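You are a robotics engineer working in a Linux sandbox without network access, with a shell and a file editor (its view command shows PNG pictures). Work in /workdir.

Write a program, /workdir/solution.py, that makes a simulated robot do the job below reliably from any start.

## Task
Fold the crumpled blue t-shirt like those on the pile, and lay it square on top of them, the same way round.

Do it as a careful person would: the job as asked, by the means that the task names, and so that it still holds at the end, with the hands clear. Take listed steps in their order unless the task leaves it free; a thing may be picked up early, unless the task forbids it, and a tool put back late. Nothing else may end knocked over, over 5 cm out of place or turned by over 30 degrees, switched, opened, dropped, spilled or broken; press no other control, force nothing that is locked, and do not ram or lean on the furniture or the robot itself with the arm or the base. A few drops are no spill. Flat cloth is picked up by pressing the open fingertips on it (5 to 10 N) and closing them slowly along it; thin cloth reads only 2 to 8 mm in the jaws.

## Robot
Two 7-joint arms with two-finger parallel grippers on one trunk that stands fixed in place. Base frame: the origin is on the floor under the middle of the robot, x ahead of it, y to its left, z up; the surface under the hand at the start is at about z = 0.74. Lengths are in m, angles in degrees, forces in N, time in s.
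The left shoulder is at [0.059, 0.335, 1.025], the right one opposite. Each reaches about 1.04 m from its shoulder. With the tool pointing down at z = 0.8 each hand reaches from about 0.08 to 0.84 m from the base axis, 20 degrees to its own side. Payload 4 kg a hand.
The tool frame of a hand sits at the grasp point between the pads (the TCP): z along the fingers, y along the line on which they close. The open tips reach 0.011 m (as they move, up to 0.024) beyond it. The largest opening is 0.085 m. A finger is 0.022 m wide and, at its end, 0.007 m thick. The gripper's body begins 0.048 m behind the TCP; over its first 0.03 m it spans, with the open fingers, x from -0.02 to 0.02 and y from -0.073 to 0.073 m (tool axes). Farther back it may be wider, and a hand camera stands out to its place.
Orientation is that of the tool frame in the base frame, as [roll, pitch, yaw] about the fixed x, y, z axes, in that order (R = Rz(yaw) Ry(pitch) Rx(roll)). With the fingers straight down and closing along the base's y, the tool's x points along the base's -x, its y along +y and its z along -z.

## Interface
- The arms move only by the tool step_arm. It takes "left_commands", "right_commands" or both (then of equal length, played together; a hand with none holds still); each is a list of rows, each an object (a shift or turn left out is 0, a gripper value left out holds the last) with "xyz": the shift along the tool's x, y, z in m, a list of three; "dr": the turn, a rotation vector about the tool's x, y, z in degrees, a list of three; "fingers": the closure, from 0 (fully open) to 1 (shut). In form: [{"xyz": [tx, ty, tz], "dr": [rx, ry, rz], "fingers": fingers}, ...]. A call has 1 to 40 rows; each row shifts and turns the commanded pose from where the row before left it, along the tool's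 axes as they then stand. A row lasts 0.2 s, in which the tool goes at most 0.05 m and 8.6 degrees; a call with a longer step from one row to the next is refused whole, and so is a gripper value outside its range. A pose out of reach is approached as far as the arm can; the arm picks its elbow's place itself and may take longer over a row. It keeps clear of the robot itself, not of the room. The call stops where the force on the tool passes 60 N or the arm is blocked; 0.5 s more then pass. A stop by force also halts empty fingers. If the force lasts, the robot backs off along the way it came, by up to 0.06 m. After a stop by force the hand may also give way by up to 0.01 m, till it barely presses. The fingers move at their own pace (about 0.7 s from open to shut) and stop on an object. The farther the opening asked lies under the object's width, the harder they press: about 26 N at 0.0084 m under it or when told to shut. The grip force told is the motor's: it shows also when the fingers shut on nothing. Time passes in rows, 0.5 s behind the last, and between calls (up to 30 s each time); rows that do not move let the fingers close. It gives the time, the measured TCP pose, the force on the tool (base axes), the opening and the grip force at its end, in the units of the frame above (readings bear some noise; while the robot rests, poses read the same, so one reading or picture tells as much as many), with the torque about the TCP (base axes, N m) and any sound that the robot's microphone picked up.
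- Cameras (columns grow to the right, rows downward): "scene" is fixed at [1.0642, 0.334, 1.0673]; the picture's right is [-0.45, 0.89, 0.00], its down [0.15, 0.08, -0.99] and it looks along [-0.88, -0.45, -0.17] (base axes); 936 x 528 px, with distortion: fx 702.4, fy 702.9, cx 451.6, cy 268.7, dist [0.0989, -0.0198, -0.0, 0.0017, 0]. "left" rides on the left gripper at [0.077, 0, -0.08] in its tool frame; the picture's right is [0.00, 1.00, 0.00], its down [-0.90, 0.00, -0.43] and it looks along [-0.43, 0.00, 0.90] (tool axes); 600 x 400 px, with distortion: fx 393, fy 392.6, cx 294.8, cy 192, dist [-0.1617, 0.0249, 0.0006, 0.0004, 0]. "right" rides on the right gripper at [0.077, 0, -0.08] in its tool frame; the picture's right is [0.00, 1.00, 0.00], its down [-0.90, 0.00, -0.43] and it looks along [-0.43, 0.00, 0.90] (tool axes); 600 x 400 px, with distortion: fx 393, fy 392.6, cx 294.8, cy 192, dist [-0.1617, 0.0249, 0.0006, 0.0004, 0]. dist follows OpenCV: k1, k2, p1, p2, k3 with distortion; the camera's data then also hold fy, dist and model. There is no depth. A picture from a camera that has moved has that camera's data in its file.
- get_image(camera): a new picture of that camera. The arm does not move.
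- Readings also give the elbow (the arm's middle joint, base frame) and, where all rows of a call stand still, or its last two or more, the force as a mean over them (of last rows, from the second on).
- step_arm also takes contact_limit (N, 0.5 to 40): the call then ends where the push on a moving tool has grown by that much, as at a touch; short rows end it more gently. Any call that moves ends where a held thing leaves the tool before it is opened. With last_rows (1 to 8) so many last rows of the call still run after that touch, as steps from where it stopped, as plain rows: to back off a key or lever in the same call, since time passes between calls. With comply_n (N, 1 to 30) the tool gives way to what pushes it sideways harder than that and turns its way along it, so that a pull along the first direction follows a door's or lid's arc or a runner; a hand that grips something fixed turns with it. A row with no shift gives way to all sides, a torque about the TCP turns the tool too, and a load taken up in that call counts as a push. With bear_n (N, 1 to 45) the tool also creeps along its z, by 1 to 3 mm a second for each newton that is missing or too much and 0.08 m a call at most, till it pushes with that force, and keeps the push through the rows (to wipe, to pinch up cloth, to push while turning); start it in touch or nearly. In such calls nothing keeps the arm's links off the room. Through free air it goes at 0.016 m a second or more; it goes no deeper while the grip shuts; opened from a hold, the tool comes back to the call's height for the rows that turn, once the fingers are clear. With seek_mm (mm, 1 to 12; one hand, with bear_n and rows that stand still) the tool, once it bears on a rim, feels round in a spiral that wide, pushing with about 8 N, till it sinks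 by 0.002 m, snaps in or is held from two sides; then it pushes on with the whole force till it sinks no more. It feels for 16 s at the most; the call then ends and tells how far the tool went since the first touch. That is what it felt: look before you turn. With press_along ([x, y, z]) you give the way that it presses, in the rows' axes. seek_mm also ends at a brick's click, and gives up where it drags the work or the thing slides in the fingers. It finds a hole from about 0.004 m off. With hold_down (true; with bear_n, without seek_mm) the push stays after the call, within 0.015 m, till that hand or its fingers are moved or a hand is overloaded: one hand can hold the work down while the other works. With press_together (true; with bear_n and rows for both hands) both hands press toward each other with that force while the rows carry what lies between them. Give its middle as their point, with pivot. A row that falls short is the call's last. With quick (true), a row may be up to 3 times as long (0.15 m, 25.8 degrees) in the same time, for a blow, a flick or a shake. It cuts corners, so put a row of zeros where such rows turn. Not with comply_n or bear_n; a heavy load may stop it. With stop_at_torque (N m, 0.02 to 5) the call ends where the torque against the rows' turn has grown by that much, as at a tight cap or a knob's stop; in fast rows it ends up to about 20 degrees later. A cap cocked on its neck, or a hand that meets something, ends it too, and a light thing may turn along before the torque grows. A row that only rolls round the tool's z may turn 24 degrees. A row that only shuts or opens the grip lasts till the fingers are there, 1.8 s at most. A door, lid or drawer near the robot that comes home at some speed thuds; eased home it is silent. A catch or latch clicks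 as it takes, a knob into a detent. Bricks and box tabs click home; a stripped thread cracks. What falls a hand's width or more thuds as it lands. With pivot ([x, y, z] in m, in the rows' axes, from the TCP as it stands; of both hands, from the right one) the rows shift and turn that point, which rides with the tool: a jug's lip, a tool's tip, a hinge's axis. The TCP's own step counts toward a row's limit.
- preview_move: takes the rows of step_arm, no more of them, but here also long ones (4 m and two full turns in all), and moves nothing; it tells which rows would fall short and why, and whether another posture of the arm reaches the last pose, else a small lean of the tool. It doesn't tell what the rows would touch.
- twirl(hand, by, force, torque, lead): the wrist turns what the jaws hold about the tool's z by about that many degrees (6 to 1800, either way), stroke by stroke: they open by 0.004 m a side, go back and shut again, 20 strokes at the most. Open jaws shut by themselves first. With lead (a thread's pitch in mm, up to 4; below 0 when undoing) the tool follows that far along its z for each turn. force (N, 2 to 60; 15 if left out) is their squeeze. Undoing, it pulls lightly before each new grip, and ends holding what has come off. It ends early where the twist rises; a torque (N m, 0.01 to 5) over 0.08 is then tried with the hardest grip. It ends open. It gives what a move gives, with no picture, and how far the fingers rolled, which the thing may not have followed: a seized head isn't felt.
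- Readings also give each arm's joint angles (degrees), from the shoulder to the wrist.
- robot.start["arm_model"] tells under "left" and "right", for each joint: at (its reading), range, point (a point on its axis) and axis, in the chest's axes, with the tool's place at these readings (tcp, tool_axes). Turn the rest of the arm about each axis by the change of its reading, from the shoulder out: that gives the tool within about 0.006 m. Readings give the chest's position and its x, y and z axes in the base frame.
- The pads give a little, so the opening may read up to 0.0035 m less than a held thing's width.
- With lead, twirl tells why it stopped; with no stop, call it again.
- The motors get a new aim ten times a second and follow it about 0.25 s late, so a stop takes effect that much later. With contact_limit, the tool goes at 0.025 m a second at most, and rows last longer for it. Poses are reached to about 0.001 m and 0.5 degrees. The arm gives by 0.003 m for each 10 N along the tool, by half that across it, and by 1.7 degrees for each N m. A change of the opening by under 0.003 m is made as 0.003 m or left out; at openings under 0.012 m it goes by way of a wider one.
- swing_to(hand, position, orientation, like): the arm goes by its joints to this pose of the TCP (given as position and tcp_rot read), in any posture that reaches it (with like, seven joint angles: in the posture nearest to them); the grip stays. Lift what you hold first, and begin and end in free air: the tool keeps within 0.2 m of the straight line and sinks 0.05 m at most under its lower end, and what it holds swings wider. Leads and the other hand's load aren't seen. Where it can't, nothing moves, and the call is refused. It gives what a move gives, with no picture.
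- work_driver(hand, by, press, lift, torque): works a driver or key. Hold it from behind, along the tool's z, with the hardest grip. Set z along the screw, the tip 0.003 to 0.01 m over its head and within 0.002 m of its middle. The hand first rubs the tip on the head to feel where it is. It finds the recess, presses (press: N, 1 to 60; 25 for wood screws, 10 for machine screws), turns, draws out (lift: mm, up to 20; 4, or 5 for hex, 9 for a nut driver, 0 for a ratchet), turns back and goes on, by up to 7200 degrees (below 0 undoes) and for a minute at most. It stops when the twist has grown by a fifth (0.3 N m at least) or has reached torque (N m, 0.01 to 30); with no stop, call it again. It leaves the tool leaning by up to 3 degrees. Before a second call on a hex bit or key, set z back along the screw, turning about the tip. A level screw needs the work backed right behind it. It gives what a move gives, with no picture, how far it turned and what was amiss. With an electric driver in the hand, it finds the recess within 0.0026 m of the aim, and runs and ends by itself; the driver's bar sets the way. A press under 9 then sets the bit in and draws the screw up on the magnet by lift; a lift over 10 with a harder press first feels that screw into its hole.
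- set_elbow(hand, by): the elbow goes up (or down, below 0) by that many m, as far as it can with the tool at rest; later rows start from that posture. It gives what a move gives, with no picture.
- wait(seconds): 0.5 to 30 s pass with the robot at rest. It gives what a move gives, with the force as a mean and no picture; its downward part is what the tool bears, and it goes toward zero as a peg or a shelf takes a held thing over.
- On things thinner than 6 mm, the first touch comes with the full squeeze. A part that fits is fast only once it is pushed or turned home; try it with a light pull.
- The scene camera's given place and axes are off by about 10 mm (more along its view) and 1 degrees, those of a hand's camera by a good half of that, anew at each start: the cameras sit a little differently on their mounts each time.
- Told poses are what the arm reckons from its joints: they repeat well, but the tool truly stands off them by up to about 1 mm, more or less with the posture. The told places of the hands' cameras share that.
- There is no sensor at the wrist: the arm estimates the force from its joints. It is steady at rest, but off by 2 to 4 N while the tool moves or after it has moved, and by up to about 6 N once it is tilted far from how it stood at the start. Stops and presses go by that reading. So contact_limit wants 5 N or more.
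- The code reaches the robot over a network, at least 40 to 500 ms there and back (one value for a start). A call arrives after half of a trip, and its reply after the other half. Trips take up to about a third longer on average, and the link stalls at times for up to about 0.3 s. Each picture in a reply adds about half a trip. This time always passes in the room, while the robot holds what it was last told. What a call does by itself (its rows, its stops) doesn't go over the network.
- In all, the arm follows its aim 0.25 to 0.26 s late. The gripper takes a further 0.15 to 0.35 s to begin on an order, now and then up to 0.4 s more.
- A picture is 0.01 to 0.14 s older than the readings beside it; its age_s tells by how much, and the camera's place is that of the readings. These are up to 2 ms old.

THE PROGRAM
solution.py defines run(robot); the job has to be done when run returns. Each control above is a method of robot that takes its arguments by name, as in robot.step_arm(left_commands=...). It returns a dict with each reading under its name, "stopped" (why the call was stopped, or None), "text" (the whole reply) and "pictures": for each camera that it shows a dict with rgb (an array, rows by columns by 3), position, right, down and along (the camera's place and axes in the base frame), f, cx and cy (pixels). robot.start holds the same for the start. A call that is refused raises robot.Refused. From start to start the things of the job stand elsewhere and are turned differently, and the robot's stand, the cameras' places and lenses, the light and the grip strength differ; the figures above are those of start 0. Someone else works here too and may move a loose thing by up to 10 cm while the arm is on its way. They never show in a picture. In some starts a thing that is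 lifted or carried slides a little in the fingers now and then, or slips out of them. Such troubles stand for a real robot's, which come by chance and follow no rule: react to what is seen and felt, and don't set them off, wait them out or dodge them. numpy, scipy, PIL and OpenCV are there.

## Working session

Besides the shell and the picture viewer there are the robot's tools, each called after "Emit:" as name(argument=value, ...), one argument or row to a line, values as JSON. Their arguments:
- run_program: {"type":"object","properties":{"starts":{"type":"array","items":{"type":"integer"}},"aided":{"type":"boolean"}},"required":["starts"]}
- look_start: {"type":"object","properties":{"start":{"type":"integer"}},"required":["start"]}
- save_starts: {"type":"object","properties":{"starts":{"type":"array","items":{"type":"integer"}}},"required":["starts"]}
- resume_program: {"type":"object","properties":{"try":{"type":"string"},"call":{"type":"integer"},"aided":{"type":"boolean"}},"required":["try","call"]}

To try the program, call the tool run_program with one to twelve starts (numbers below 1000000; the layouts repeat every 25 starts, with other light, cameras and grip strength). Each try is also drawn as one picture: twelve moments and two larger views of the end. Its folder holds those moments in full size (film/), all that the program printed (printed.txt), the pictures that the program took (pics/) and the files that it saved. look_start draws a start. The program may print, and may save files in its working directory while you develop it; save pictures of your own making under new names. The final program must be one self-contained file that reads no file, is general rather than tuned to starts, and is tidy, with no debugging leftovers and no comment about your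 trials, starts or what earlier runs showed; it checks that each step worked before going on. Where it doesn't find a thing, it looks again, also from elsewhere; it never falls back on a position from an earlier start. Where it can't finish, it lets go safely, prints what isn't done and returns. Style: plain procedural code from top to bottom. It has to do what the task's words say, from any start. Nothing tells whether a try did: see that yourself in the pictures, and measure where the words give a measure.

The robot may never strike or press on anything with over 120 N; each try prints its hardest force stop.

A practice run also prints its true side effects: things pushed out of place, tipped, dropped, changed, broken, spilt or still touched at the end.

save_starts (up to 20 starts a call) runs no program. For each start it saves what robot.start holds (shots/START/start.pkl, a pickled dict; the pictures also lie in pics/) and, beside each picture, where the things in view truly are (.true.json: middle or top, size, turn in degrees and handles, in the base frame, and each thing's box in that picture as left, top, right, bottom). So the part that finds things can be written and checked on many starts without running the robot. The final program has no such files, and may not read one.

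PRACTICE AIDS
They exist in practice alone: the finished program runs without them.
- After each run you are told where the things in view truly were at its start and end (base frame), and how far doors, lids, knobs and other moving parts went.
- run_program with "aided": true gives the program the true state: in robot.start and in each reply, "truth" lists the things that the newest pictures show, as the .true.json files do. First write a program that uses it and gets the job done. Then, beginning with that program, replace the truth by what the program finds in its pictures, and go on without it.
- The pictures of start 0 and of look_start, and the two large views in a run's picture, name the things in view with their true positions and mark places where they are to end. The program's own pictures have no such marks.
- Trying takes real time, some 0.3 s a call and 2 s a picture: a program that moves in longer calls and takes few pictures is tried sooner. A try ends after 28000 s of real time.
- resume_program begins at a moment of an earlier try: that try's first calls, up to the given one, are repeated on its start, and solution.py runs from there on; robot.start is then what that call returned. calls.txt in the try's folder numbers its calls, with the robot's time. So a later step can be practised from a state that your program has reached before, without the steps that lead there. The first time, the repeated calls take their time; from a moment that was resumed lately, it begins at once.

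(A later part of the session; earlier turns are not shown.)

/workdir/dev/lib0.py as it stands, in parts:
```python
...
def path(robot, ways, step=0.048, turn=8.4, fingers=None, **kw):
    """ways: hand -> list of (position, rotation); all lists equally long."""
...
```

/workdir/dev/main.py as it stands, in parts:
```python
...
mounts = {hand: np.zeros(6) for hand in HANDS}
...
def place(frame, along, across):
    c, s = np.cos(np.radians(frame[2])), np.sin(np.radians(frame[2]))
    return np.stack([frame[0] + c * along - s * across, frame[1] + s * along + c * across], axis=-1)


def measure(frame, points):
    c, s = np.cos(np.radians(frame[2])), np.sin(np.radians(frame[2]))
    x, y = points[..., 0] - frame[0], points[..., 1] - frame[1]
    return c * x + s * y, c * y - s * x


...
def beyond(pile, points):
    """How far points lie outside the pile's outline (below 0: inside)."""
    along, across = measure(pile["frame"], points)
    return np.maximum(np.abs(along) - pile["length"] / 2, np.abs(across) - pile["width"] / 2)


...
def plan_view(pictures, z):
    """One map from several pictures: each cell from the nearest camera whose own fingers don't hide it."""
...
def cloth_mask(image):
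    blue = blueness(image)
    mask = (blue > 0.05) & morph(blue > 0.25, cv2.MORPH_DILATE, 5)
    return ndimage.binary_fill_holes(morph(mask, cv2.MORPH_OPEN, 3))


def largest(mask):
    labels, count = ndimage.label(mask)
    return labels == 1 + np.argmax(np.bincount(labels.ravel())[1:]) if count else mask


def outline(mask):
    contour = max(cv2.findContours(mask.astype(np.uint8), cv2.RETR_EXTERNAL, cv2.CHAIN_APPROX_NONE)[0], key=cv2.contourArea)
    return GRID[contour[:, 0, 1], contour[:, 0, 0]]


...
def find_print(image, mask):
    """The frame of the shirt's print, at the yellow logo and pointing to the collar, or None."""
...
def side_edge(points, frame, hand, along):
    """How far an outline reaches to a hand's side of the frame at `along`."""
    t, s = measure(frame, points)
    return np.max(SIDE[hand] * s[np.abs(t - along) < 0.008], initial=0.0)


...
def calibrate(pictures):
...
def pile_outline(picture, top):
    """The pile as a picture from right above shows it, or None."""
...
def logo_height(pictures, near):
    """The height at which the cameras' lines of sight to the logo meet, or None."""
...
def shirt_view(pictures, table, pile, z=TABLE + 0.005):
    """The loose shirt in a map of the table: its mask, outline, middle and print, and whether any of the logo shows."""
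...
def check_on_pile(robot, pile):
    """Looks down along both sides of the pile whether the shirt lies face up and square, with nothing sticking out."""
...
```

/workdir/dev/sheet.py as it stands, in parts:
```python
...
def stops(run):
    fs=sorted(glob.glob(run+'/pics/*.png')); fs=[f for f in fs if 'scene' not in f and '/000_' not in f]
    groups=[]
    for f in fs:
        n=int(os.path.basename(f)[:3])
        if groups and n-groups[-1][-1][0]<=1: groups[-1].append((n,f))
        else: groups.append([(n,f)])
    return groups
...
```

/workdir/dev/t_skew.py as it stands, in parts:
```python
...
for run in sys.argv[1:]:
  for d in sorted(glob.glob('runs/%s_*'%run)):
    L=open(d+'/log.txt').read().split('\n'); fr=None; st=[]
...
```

Emit:
run_program(
  starts=[2000,2001,2002,2003,2004,2005,2006,2007,2008,2009,2010,2011],
)

```text
start 2000: the program ran to its end; ended at 311 s after 106 calls; force stops 0; side effects: none; picture: runs/034_start2000/film.png
truly, at the start (base frame, m): works t-shirt middle [0.534, -0.022, 0.771], its own corners (two of the hem, then the upper outer ends) [[0.459, -0.029, 0.742], [0.496, -0.126, 0.741], [0.623, -0.007, 0.741], [0.364, -0.054, 0.741]], the middle of its top edge [0.544, 0.011, 0.742], 16% lying open; folded works t-shirt middle [0.539, -0.44, 0.789], turned -90.0 degrees; folded works t-shirt middle [0.55, -0.432, 0.769], turned -89.0 degrees; folded works t-shirt middle [0.546, -0.442, 0.749], turned -91.0 degrees
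truly, at the end (base frame, m): works t-shirt middle [0.52, -0.442, 0.814], its own corners (two of the hem, then the upper outer ends) [[0.633, -0.369, 0.807], [0.635, -0.49, 0.806], [0.626, -0.528, 0.805], [0.61, -0.377, 0.823]], the middle of its top edge [0.714, -0.427, 0.801], 30% lying open
The shirt lies folded on the pile.

start 2001: the program ran to its end; ended at 363 s after 129 calls; force stops 0; side effects: none; picture: runs/034_start2001/film.png
truly, at the start (base frame, m): works t-shirt middle [0.559, 0.282, 0.77], its own corners (two of the hem, then the upper outer ends) [[0.49, 0.248, 0.742], [0.559, 0.171, 0.741], [0.637, 0.327, 0.741], [0.41, 0.193, 0.741]], the middle of its top edge [0.556, 0.316, 0.742], 16% lying open; folded works t-shirt middle [0.489, -0.19, 0.789], turned -90.0 degrees; folded works t-shirt middle [0.5, -0.182, 0.769], turned -89.0 degrees; folded works t-shirt middle [0.496, -0.192, 0.749], turned -91.0 degrees
truly, at the end (base frame, m): works t-shirt middle [0.461, -0.19, 0.814], its own corners (two of the hem, then the upper outer ends) [[0.57, -0.112, 0.808], [0.581, -0.274, 0.805], [0.534, -0.257, 0.819], [0.532, -0.151, 0.809]], the middle of its top edge [0.647, -0.176, 0.8], 29% lying open
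The shirt lies folded on the pile.

start 2002: the program ran to its end; ended at 669 s after 210 calls; force stops 0; side effects: none; picture: runs/034_start2002/film.png
truly, at the start (base frame, m): works t-shirt middle [0.521, -0.016, 0.77], its own corners (two of the hem, then the upper outer ends) [[0.458, -0.06, 0.742], [0.538, -0.125, 0.741], [0.591, 0.041, 0.741], [0.387, -0.126, 0.741]], the middle of its top edge [0.512, 0.018, 0.742], 16% lying open; folded works t-shirt middle [0.489, -0.39, 0.789], turned -90.0 degrees; folded works t-shirt middle [0.5, -0.382, 0.769], turned -89.0 degrees; folded works t-shirt middle [0.496, -0.392, 0.749], turned -91.0 degrees
truly, at the end (base frame, m): works t-shirt middle [0.457, -0.396, 0.813], its own corners (two of the hem, then the upper outer ends) [[0.561, -0.319, 0.808], [0.531, -0.456, 0.806], [0.563, -0.477, 0.803], [0.561, -0.358, 0.8]], the middle of its top edge [0.663, -0.396, 0.801], 31% lying open
Setback: the shirt does not lie square on the pile.
The shirt lies folded on the pile.

start 2003: the program ran to its end; ended at 264 s after 94 calls; force stops 0; side effects: none; picture: runs/034_start2003/film.png
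truly, at the start (base frame, m): works t-shirt middle [0.512, 0.097, 0.77], its own corners (two of the hem, then the upper outer ends) [[0.437, 0.079, 0.742], [0.489, -0.011, 0.741], [0.597, 0.125, 0.741], [0.348, 0.041, 0.741]], the middle of its top edge [0.515, 0.132, 0.742], 16% lying open; folded works t-shirt middle [0.489, -0.39, 0.789], turned -90.0 degrees; folded works t-shirt middle [0.5, -0.382, 0.769], turned -89.0 degrees; folded works t-shirt middle [0.496, -0.392, 0.749], turned -91.0 degrees
truly, at the end (base frame, m): works t-shirt middle [0.463, -0.392, 0.813], its own corners (two of the hem, then the upper outer ends) [[0.577, -0.312, 0.813], [0.573, -0.474, 0.803], [0.538, -0.465, 0.81], [0.538, -0.325, 0.823]], the middle of its top edge [0.659, -0.402, 0.8], 30% lying open
The shirt lies folded on the pile.

start 2004: the program ran to its end; ended at 283 s after 97 calls; force stops 0; side effects: none; picture: runs/034_start2004/film.png
truly, at the start (base frame, m): works t-shirt middle [0.523, 0.043, 0.77], its own corners (two of the hem, then the upper outer ends) [[0.451, 0.017, 0.742], [0.511, -0.067, 0.741], [0.605, 0.079, 0.741], [0.365, -0.03, 0.741]], the middle of its top edge [0.523, 0.077, 0.742], 16% lying open; folded works t-shirt middle [0.539, -0.44, 0.789], turned -90.0 degrees; folded works t-shirt middle [0.55, -0.432, 0.769], turned -89.0 degrees; folded works t-shirt middle [0.546, -0.442, 0.749], turned -91.0 degrees
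truly, at the end (base frame, m): works t-shirt middle [0.516, -0.442, 0.813], its own corners (two of the hem, then the upper outer ends) [[0.627, -0.354, 0.81], [0.631, -0.518, 0.808], [0.608, -0.514, 0.819], [0.615, -0.363, 0.814]], the middle of its top edge [0.713, -0.44, 0.8], 30% lying open
The shirt lies folded on the pile.

start 2005: the program ran to its end; ended at 1293 s after 392 calls; force stops 0; side effects: none; picture: runs/034_start2005/film.png
truly, at the start (base frame, m): works t-shirt middle [0.607, -0.129, 0.77], its own corners (two of the hem, then the upper outer ends) [[0.539, -0.165, 0.742], [0.61, -0.239, 0.741], [0.683, -0.081, 0.741], [0.461, -0.223, 0.741]], the middle of its top edge [0.603, -0.095, 0.742], 16% lying open; folded works t-shirt middle [0.589, -0.54, 0.789], turned -90.0 degrees; folded works t-shirt middle [0.6, -0.532, 0.769], turned -89.0 degrees; folded works t-shirt middle [0.596, -0.542, 0.749], turned -91.0 degrees
truly, at the end (base frame, m): works t-shirt middle [0.541, -0.537, 0.814], its own corners (two of the hem, then the upper outer ends) [[0.666, -0.458, 0.806], [0.647, -0.627, 0.815], [0.63, -0.614, 0.813], [0.602, -0.475, 0.813]], the middle of its top edge [0.733, -0.54, 0.803], 29% lying open
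Setback: the shirt does not lie square on the pile.
Setback: the shirt does not lie square on the pile.
The shirt lies folded on the pile.

start 2006: the program ran to its end; ended at 666 s after 217 calls; force stops 0; side effects: none; picture: runs/034_start2006/film.png
truly, at the start (base frame, m): works t-shirt middle [0.494, 0.071, 0.77], its own corners (two of the hem, then the upper outer ends) [[0.421, 0.049, 0.742], [0.476, -0.038, 0.741], [0.577, 0.104, 0.741], [0.333, 0.006, 0.741]], the middle of its top edge [0.496, 0.106, 0.742], 16% lying open; folded works t-shirt middle [0.439, -0.34, 0.789], turned -90.0 degrees; folded works t-shirt middle [0.45, -0.332, 0.769], turned -89.0 degrees; folded works t-shirt middle [0.446, -0.342, 0.749], turned -91.0 degrees
truly, at the end (base frame, m): works t-shirt middle [0.413, -0.343, 0.814], its own corners (two of the hem, then the upper outer ends) [[0.529, -0.308, 0.812], [0.492, -0.431, 0.81], [0.508, -0.4, 0.81], [0.499, -0.245, 0.814]], the middle of its top edge [0.613, -0.327, 0.8], 30% lying open
Setback: the shirt does not lie square on the pile.
The shirt lies folded on the pile.

start 2007: the program ran to its end; ended at 345 s after 114 calls; force stops 0; side effects: none; picture: runs/034_start2007/film.png
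truly, at the start (base frame, m): works t-shirt middle [0.629, -0.24, 0.77], its own corners (two of the hem, then the upper outer ends) [[0.559, -0.27, 0.742], [0.624, -0.35, 0.741], [0.708, -0.199, 0.741], [0.476, -0.322, 0.741]], the middle of its top edge [0.627, -0.206, 0.742], 16% lying open; folded works t-shirt middle [0.539, -0.64, 0.789], turned -90.0 degrees; folded works t-shirt middle [0.55, -0.632, 0.769], turned -89.0 degrees; folded works t-shirt middle [0.546, -0.642, 0.749], turned -91.0 degrees
truly, at the end (base frame, m): works t-shirt middle [0.51, -0.653, 0.813], its own corners (two of the hem, then the upper outer ends) [[0.615, -0.576, 0.803], [0.592, -0.761, 0.8], [0.605, -0.738, 0.8], [0.612, -0.584, 0.813]], the middle of its top edge [0.716, -0.645, 0.801], 32% lying open
The shirt lies folded on the pile.

start 2008: the program ran to its end; ended at 321 s after 112 calls; force stops 0; side effects: none; picture: runs/034_start2008/film.png
truly, at the start (base frame, m): works t-shirt middle [0.494, 0.07, 0.77], its own corners (two of the hem, then the upper outer ends) [[0.417, 0.065, 0.742], [0.451, -0.032, 0.741], [0.583, 0.082, 0.741], [0.322, 0.044, 0.741]], the middle of its top edge [0.504, 0.103, 0.742], 16% lying open; folded works t-shirt middle [0.439, -0.34, 0.789], turned -90.0 degrees; folded works t-shirt middle [0.45, -0.332, 0.769], turned -89.0 degrees; folded works t-shirt middle [0.446, -0.342, 0.749], turned -91.0 degrees
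truly, at the end (base frame, m): works t-shirt middle [0.398, -0.337, 0.815], its own corners (two of the hem, then the upper outer ends) [[0.527, -0.265, 0.807], [0.5, -0.385, 0.81], [0.481, -0.378, 0.829], [0.495, -0.261, 0.814]], the middle of its top edge [0.584, -0.349, 0.8], 28% lying open
The shirt lies folded on the pile.

start 2009: the program ran to its end; ended at 675 s after 211 calls; force stops 0; side effects: none; picture: runs/034_start2009/film.png
truly, at the start (base frame, m): works t-shirt middle [0.477, 0.037, 0.77], its own corners (two of the hem, then the upper outer ends) [[0.401, 0.034, 0.742], [0.432, -0.064, 0.741], [0.567, 0.046, 0.741], [0.305, 0.016, 0.741]], the middle of its top edge [0.488, 0.069, 0.742], 16% lying open; folded works t-shirt middle [0.439, -0.44, 0.789], turned -90.0 degrees; folded works t-shirt middle [0.45, -0.432, 0.769], turned -89.0 degrees; folded works t-shirt middle [0.446, -0.442, 0.749], turned -91.0 degrees
truly, at the end (base frame, m): works t-shirt middle [0.404, -0.447, 0.816], its own corners (two of the hem, then the upper outer ends) [[0.483, -0.373, 0.805], [0.456, -0.477, 0.811], [0.494, -0.526, 0.807], [0.504, -0.385, 0.802]], the middle of its top edge [0.617, -0.453, 0.801], 31% lying open
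Setback: the shirt does not lie square on the pile.
The shirt lies folded on the pile.

start 2010: the program ran to its end; ended at 357 s after 114 calls; force stops 0; side effects: none; picture: runs/034_start2010/film.png
truly, at the start (base frame, m): works t-shirt middle [0.55, 0.468, 0.771], its own corners (two of the hem, then the upper outer ends) [[0.474, 0.466, 0.742], [0.505, 0.367, 0.741], [0.64, 0.477, 0.741], [0.378, 0.448, 0.741]], the middle of its top edge [0.562, 0.5, 0.742], 16% lying open; folded works t-shirt middle [0.439, 0.06, 0.789], turned -90.0 degrees; folded works t-shirt middle [0.45, 0.068, 0.769], turned -89.0 degrees; folded works t-shirt middle [0.446, 0.058, 0.749], turned -91.0 degrees
truly, at the end (base frame, m): works t-shirt middle [0.408, 0.051, 0.813], its own corners (two of the hem, then the upper outer ends) [[0.537, 0.119, 0.805], [0.521, -0.005, 0.811], [0.506, -0.027, 0.814], [0.481, 0.111, 0.828]], the middle of its top edge [0.595, 0.062, 0.8], 30% lying open
The shirt lies folded on the pile.

start 2011: the program ran to its end; ended at 272 s after 94 calls; force stops 0; side effects: none; picture: runs/034_start2011/film.png
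truly, at the start (base frame, m): works t-shirt middle [0.586, 0.024, 0.77], its own corners (two of the hem, then the upper outer ends) [[0.522, -0.019, 0.742], [0.601, -0.086, 0.741], [0.657, 0.079, 0.741], [0.45, -0.084, 0.741]], the middle of its top edge [0.578, 0.057, 0.742], 16% lying open; folded works t-shirt middle [0.539, -0.44, 0.789], turned -90.0 degrees; folded works t-shirt middle [0.55, -0.432, 0.769], turned -89.0 degrees; folded works t-shirt middle [0.546, -0.442, 0.749], turned -91.0 degrees
truly, at the end (base frame, m): works t-shirt middle [0.506, -0.438, 0.813], its own corners (two of the hem, then the upper outer ends) [[0.603, -0.365, 0.808], [0.619, -0.532, 0.803], [0.585, -0.499, 0.803], [0.605, -0.367, 0.81]], the middle of its top edge [0.703, -0.429, 0.8], 30% lying open
The shirt lies folded on the pile.
```

```bash
cd /workdir; ls runs/034_start2002/pics | head -12; head -8 runs/034_start2002/calls.txt | cut -c1-160; grep -n -A9 'wait' runs/034_start2002/calls.txt | cut -c1-110 | head -12; cat runs/034_start2002/pics/$(ls runs/034_start2002/pics | grep json | sed -n 6p) | head -c 900; cat dev/ends.py
```

```text
000_left.json
000_left.png
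000_right.json
000_right.png
000_scene.json
000_scene.png
006_left.json
006_left.png
007_right.json
007_right.png
010_left.json
010_left.png
1 8.1 s swing_to
2 16.3 s swing_to
3 19.5 s step_arm
4 19.7 s get_image
5 20.1 s get_image
6 23.4 s step_arm
7 23.7 s get_image
8 24.0 s get_image
86:86 268.6 s wait
87-87 273.6 s step_arm
88-88 276.5 s step_arm
89-89 281.0 s step_arm
90-90 281.2 s get_image
91-91 281.5 s get_image
92-92 284.6 s step_arm
93-93 284.9 s get_image
94-94 285.2 s get_image
95-95 288.7 s step_arm
--
202:202 652.3 s wait
{"position": [0.5587, 0.0994, 1.4565], "right": [-0.0071, -1.0, 0.0009], "down": [-0.9916, 0.0069, -0.1297], "along": [0.1297, -0.0018, -0.9916], "f": 393.0, "cx": 294.8, "cy": 192.0, "fy": 392.6, "dist": [-0.1617, 0.0249, 0.0006, 0.0004, 0], "model": "radial", "age_s": 0.028}import cv2, glob, numpy as np, sys
run=sys.argv[1]; ims=[]
for s in sys.argv[2:]:
    d=glob.glob(f'runs/{run}_start{s}')[0]
    im=cv2.imread(sorted(glob.glob(d+'/film/*'))[-1])
    f=im.astype(float); b=((f[...,0]-f[...,2])/(f[...,0]+f[...,2]+30)>0.3).astype(np.uint8)
    n,l,st,c=cv2.connectedComponentsWithStats(b); k=1+np.argmax(st[1:,4]); x,y,w,h=st[k,:4]
    cx,cy=x+w//2,y+h//2; W=max(w+30,200); H=int(W*0.6)
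    p=cv2.copyMakeBorder(im,400,400,400,400,cv2.BORDER_CONSTANT)[cy-H//2+400:cy+H//2+400,cx-W//2+400:cx+W//2+400]
    p=np.clip(cv2.resize(p,(520,312),interpolation=cv2.INTER_CUBIC)*1.5,0,255).astype(np.uint8)
    cv2.putText(p,s,(4,16),0,0.6,(0,255,255),1); ims.append(p)
while len(ims)%3: ims.append(np.zeros_like(ims[0]))
cv2.imwrite('dev/m.png',np.vstack([np.hstack(ims[i:i+3]) for i in range(0,len(ims),3)]))
```

```bash
cd /workdir; cat > dev/replay.py <<'E'
"""Re-measures every laying of a clean run from its saved pictures."""
import sys,glob,json,re,cv2,numpy as np
sys.path.insert(0,'dev'); import main as M
def load(f):
    p=json.load(open(f[:-4]+'.json')); p={k:(np.array(v) if k in('position','right','down','along') else v) for k,v in p.items()}
    p['rgb']=cv2.imread(f)[:,:,::-1].copy(); p['hand']=f.split('_')[-1][:-4]; return p
ims=[]; only_last='last' in sys.argv
for d in sorted(glob.glob('runs/%s_*'%sys.argv[1])):
    fs=[f for f in sorted(glob.glob(d+'/pics/*.png')) if 'scene' not in f]
    calls=[l.split() for l in open(d+'/calls.txt')]; gi=[int(c[0]) for c in calls if c[-1]=='get_image']
    assert len(gi)==len(fs)-2,(len(gi),len(fs))
    P=[load(f) for f in fs]; at=dict(zip(gi,P[2:]))
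    M.mounts.update({h:np.zeros(6) for h in M.HANDS})
    for n in (4,6,8,10):
        im=M.plan_view(P[n-2:n],M.TABLE+0.05); mark=M.find_print(im,M.cloth_mask(im))
        if mark is not None: break
    M.calibrate(P[:n+4]); top=M.logo_height(P[2:n+4],mark[:2]); pile=M.pile_outline(P[n+3],top); first=pile['frame'].copy()
    waits=[int(c[0]) for c in calls if c[-1]=='wait']
    for w in waits:
        if only_last and w!=waits[-1]: continue
        before=[g for g in gi if g<w]; after=[g for g in gi if g>w]
        pile['frame']=M.pile_outline(at[before[-3]],top)['frame']; fr=pile['frame']
        tab={'front':first[0]-0.235,'back':first[0]+0.53}
        v=M.shirt_view([at[before[-2]],at[before[-1]]],tab,pile,M.TABLE+0.015); r=cv2.minAreaRect(v['outline'].astype('f'))[1]
        im=M.plan_view([at[after[1]],at[after[3]]],top+0.025)
        mask=M.largest(M.cloth_mask(im)&(M.beyond(pile,M.GRID)<0.2)); mk=M.find_print(im,mask); pts=M.outline(mask); a,s=M.measure(fr,pts)
        lg=np.subtract(M.measure(fr,mk),pile['logo'])
        bul=[np.max(e-np.linspace(e[0],e[-1],15)) for e in [np.array([M.side_edge(pts,fr,h,t) for t in np.linspace(-0.16,0.12,15)]) for h in M.HANDS]]
        tag='%s #%d'%(d[-4:],w)+(' END' if w==waits[-1] else '')
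        print('%-14s table %.3f x %.3f | logo %6.3f %6.3f turn %4.1f beyond %.3f | near %.3f far %.3f left %.3f right %.3f bulge %.3f %.3f'%(tag,max(r),min(r),*lg,mk[2]-fr[2],M.beyond(pile,pts).max(),a.min(),a.max(),s.max(),s.min(),*bul),flush=True)
        r,c=int((1.2-fr[0])/.002),int((1.25-fr[1])/.002)
        o=cv2.copyMakeBorder(im[:,:,::-1].copy(),300,300,300,300,cv2.BORDER_CONSTANT)[r+300-125:r+300+115,c+300-105:c+300+105]
        o=np.clip(cv2.resize(o,None,fx=1.6,fy=1.6,interpolation=cv2.INTER_CUBIC)*1.35,0,255).astype(np.uint8)
        Q=M.place([0,0,fr[2]],np.array([1,1,-1,-1])*0.186,np.array([1,-1,-1,1])*0.143)
        cv2.polylines(o,[np.int32(np.c_[105-Q[:,1]/.002,125-Q[:,0]/.002]*1.6)],True,(0,255,0),1)
        cv2.putText(o,tag,(3,15),0,0.5,(255,255,255),1); ims.append(o)
while len(ims)%6: ims.append(np.zeros_like(ims[0]))
cv2.imwrite('dev/m.png',np.vstack([np.hstack(ims[i:i+6]) for i in range(0,len(ims),6)]))
E
python3 dev/replay.py 034
```

```text
2000 #98 END   table 0.365 x 0.282 | logo  0.024  0.002 turn  3.8 beyond 0.015 | near -0.184 far 0.193 left 0.146 right -0.147 bulge 0.003 0.002
2001 #111 END  table 0.348 x 0.278 | logo  0.024  0.014 turn  5.7 beyond 0.016 | near -0.187 far 0.183 left 0.154 right -0.142 bulge 0.011 0.003
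2002 #86       table 0.349 x 0.269 | logo  0.005 -0.010 turn -3.7 beyond 0.025 | near -0.188 far 0.172 left 0.145 right -0.163 bulge 0.003 0.016
2002 #202 END  table 0.371 x 0.274 | logo  0.019 -0.005 turn -1.5 beyond 0.022 | near -0.196 far 0.190 left 0.145 right -0.160 bulge 0.003 0.004
2003 #86 END   table 0.362 x 0.279 | logo  0.018 -0.009 turn -0.5 beyond 0.015 | near -0.189 far 0.187 left 0.145 right -0.152 bulge 0.003 0.011
2004 #89 END   table 0.364 x 0.283 | logo  0.026 -0.001 turn  0.8 beyond 0.014 | near -0.187 far 0.188 left 0.143 right -0.152 bulge 0.002 0.005
2005 #96       table 0.356 x 0.278 | logo  0.011  0.002 turn  1.0 beyond 0.026 | near -0.205 far 0.180 left 0.153 right -0.147 bulge 0.007 0.008
2005 #235      table 0.380 x 0.284 | logo  0.026 -0.005 turn -2.8 beyond 0.023 | near -0.202 far 0.188 left 0.143 right -0.147 bulge 0.002 0.006
2005 #374 END  table 0.365 x 0.273 | logo  0.020 -0.002 turn  1.9 beyond 0.012 | near -0.188 far 0.182 left 0.145 right -0.151 bulge 0.007 0.001
2006 #86       table 0.382 x 0.283 | logo  0.029 -0.004 turn -0.3 beyond 0.024 | near -0.203 far 0.189 left 0.146 right -0.145 bulge 0.002 0.001
2006 #209 END  table 0.367 x 0.279 | logo  0.027  0.004 turn  0.6 beyond 0.021 | near -0.200 far 0.191 left 0.148 right -0.150 bulge 0.001 0.007
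2007 #96 END   table 0.374 x 0.286 | logo  0.032 -0.008 turn  3.1 beyond 0.022 | near -0.189 far 0.193 left 0.145 right -0.159 bulge 0.006 0.011
2008 #104 END  table 0.355 x 0.272 | logo  0.003 -0.018 turn -1.3 beyond 0.018 | near -0.195 far 0.169 left 0.144 right -0.142 bulge 0.003 0.004
2009 #86       table 0.377 x 0.295 | logo  0.026 -0.004 turn  0.8 beyond 0.037 | near -0.214 far 0.188 left 0.145 right -0.145 bulge 0.001 0.002
2009 #203 END  table 0.372 x 0.273 | logo  0.022 -0.006 turn -1.8 beyond 0.023 | near -0.200 far 0.192 left 0.146 right -0.157 bulge 0.002 0.000
2010 #96 END   table 0.361 x 0.292 | logo  0.011  0.001 turn  3.6 beyond 0.011 | near -0.187 far 0.181 left 0.146 right -0.150 bulge 0.003 0.007
2011 #86 END   table 0.366 x 0.278 | logo  0.016  0.000 turn  1.8 beyond 0.022 | near -0.200 far 0.182 left 0.152 right -0.147 bulge 0.007 0.007
```

View /workdir/dev/m.png

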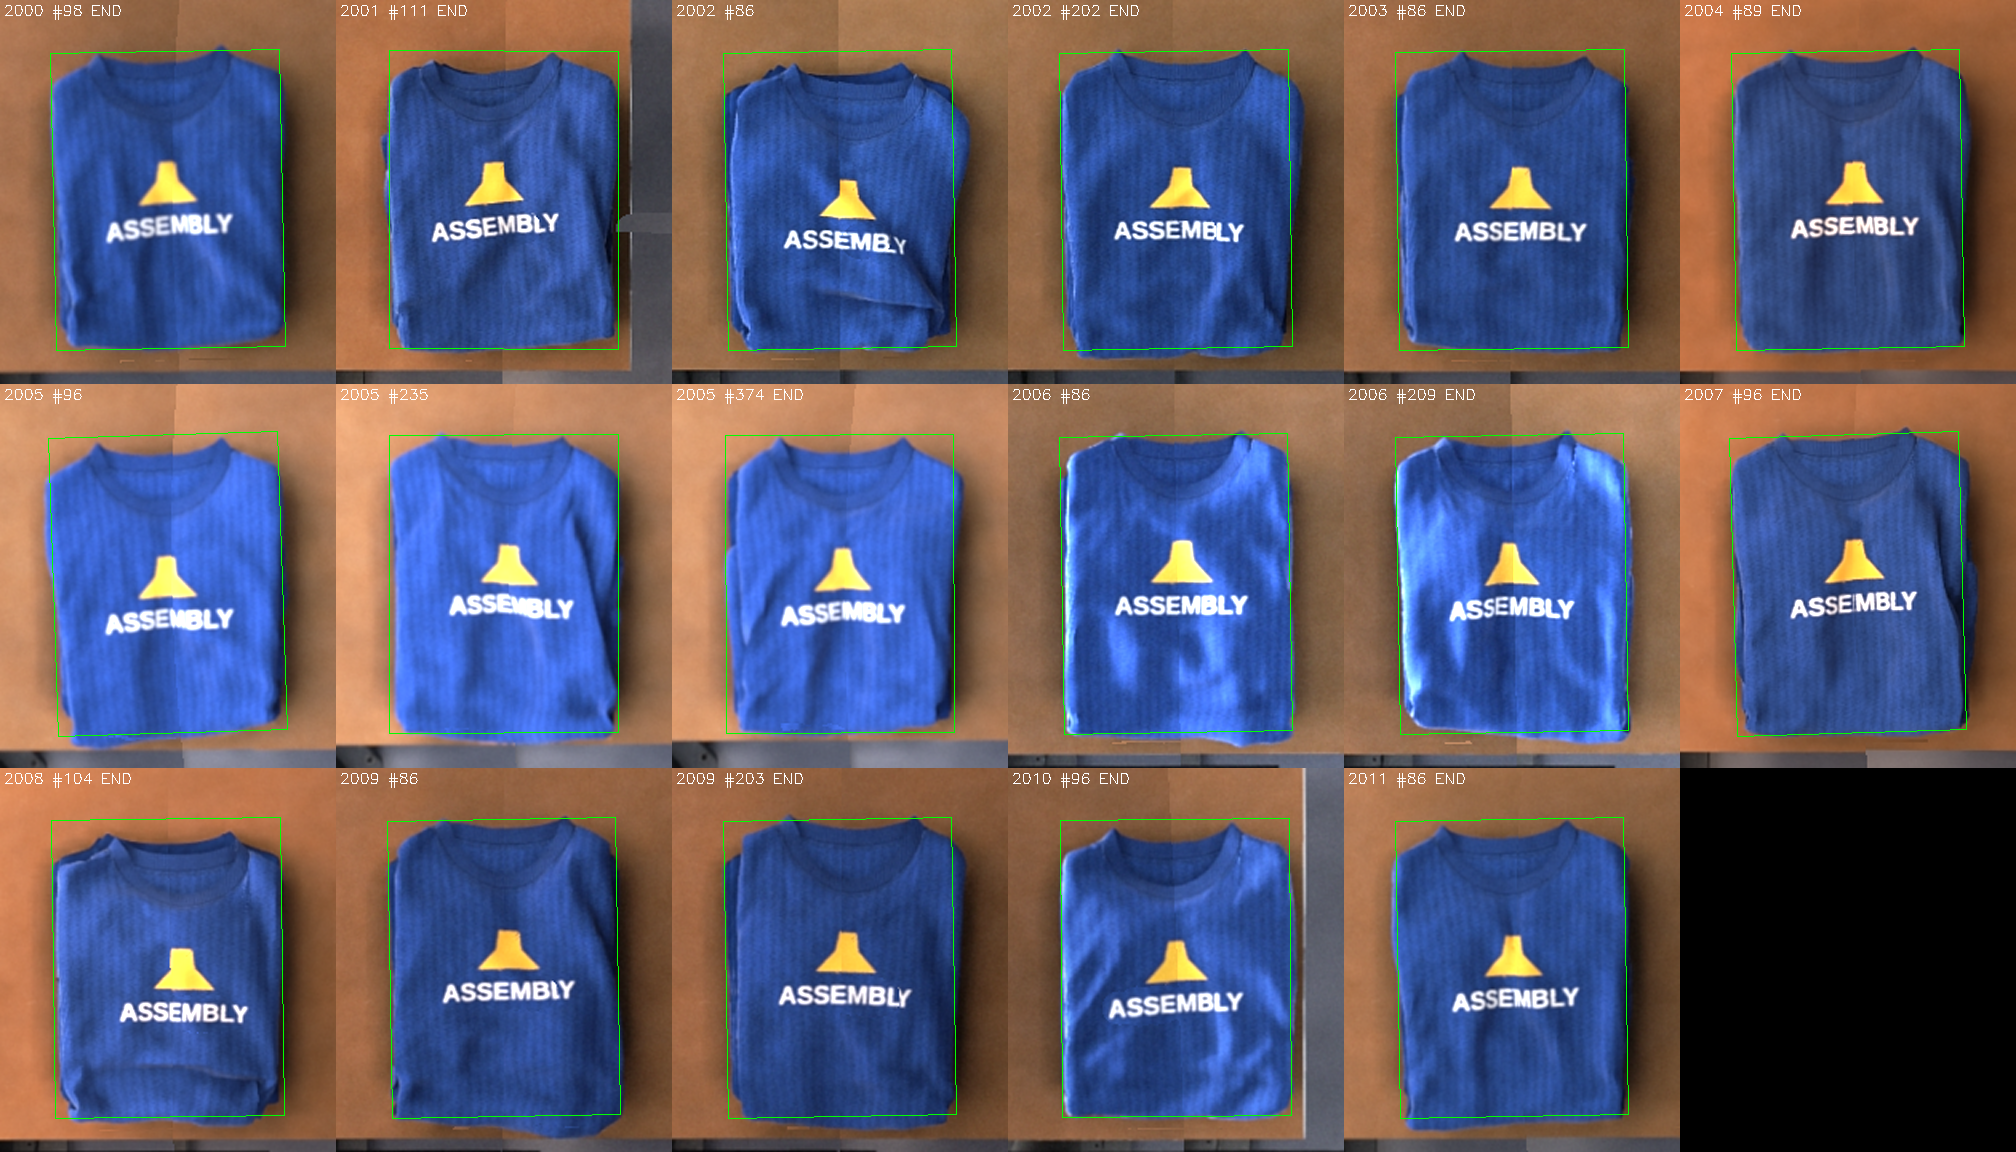

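```bash
cd /workdir; sed -i 's|^        r,c=int((1.2-fr\[0\])/.002),int((1.25-fr\[1\])/.002)$|        np.savez_compressed("dev/chk/%s_%s_%d.npz"%(sys.argv[1],d[-4:],w),im=im.astype(np.uint8),fr=fr)\n&|' dev/replay.py; mkdir -p dev/chk; python3 dev/replay.py 034 >/dev/null; python3 - <<'E'
import sys,glob,re,cv2,numpy as np
for run in ('025','026','032','033'):
  for d in sorted(glob.glob('runs/%s_*'%run)):
    L=open(d+'/log.txt').read().split('\n'); fs=sorted(glob.glob(d+'/o_*check_on_pile.png')); k=0
    for l in L:
        m=re.search(r'frame: (\[.*?\]), length',l)
        if m: fr=eval(m[1])
        if l.startswith('  verdict') and k<len(fs):
            np.savez_compressed('dev/chk/%s_%s_%d.npz'%(run,d.split('start')[1],k),im=cv2.imread(fs[k])[:,:,::-1],fr=fr); k+=1
E
cat > dev/t_pleat.py <<'E'
import sys,glob,cv2,numpy as np
sys.path.insert(0,'dev'); import main as M
out=[]
for f in sorted(glob.glob('dev/chk/*.npz')):
    z=np.load(f); im=z['im'].astype('f'); fr=z['fr']; pile=dict(frame=fr,length=0.355,width=0.275)
    mask=M.largest(M.cloth_mask(im)&(M.beyond(pile,M.GRID)<0.2)); mk=M.find_print(im,mask)
    if mk is None: continue
    a,s=M.measure(fr,M.GRID)
    light=np.log(im[...,2]+10)
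    g=np.abs(cv2.GaussianBlur(light,(0,0),sigmaX=4,sigmaY=0.8)-cv2.GaussianBlur(light,(0,0),sigmaX=4,sigmaY=2.5))
    reg=(a>-0.15)&(a<M.measure(fr,mk)[0]-0.085)&(np.abs(s)<0.1)
    col=np.where(reg,g,0).max(0); col=col[reg.any(0)]
    r,c=int((1.2-fr[0])/.002),int((1.25-fr[1])/.002)
    o=np.clip(cv2.resize(im[r-105:r+110,c-88:c+88,::-1],None,fx=1.2,fy=1.2)*1.35,0,255).astype(np.uint8)
    out.append((np.percentile(col,70),np.percentile(col,50),f[8:-4],o,M.measure(fr,mk)[0]))
out.sort(key=lambda x:-x[0]); print(len(out)); print(' '.join('%.3f'%o[0] for o in out))
ims=[]
for v,m,n,o,l in out[:27]:
    cv2.putText(o,'%s %.3f %.3f'%(n,v,l),(2,12),0,0.38,(255,255,255),1); ims.append(o)
cv2.imwrite('dev/m.png',np.vstack([np.hstack(ims[i:i+9]) for i in range(0,len(ims),9)]))
E
python3 dev/t_pleat.py
```

```text
71
0.114 0.090 0.069 0.060 0.048 0.047 0.047 0.042 0.042 0.036 0.034 0.029 0.027 0.026 0.023 0.023 0.023 0.022 0.022 0.022 0.022 0.021 0.020 0.020 0.020 0.019 0.019 0.019 0.019 0.019 0.018 0.018 0.018 0.018 0.018 0.018 0.017 0.017 0.017 0.017 0.017 0.017 0.017 0.016 0.016 0.016 0.016 0.016 0.016 0.015 0.015 0.015 0.015 0.015 0.015 0.014 0.014 0.014 0.014 0.014 0.014 0.013 0.013 0.013 0.012 0.012 0.012 0.011 0.011 0.011 0.010
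```

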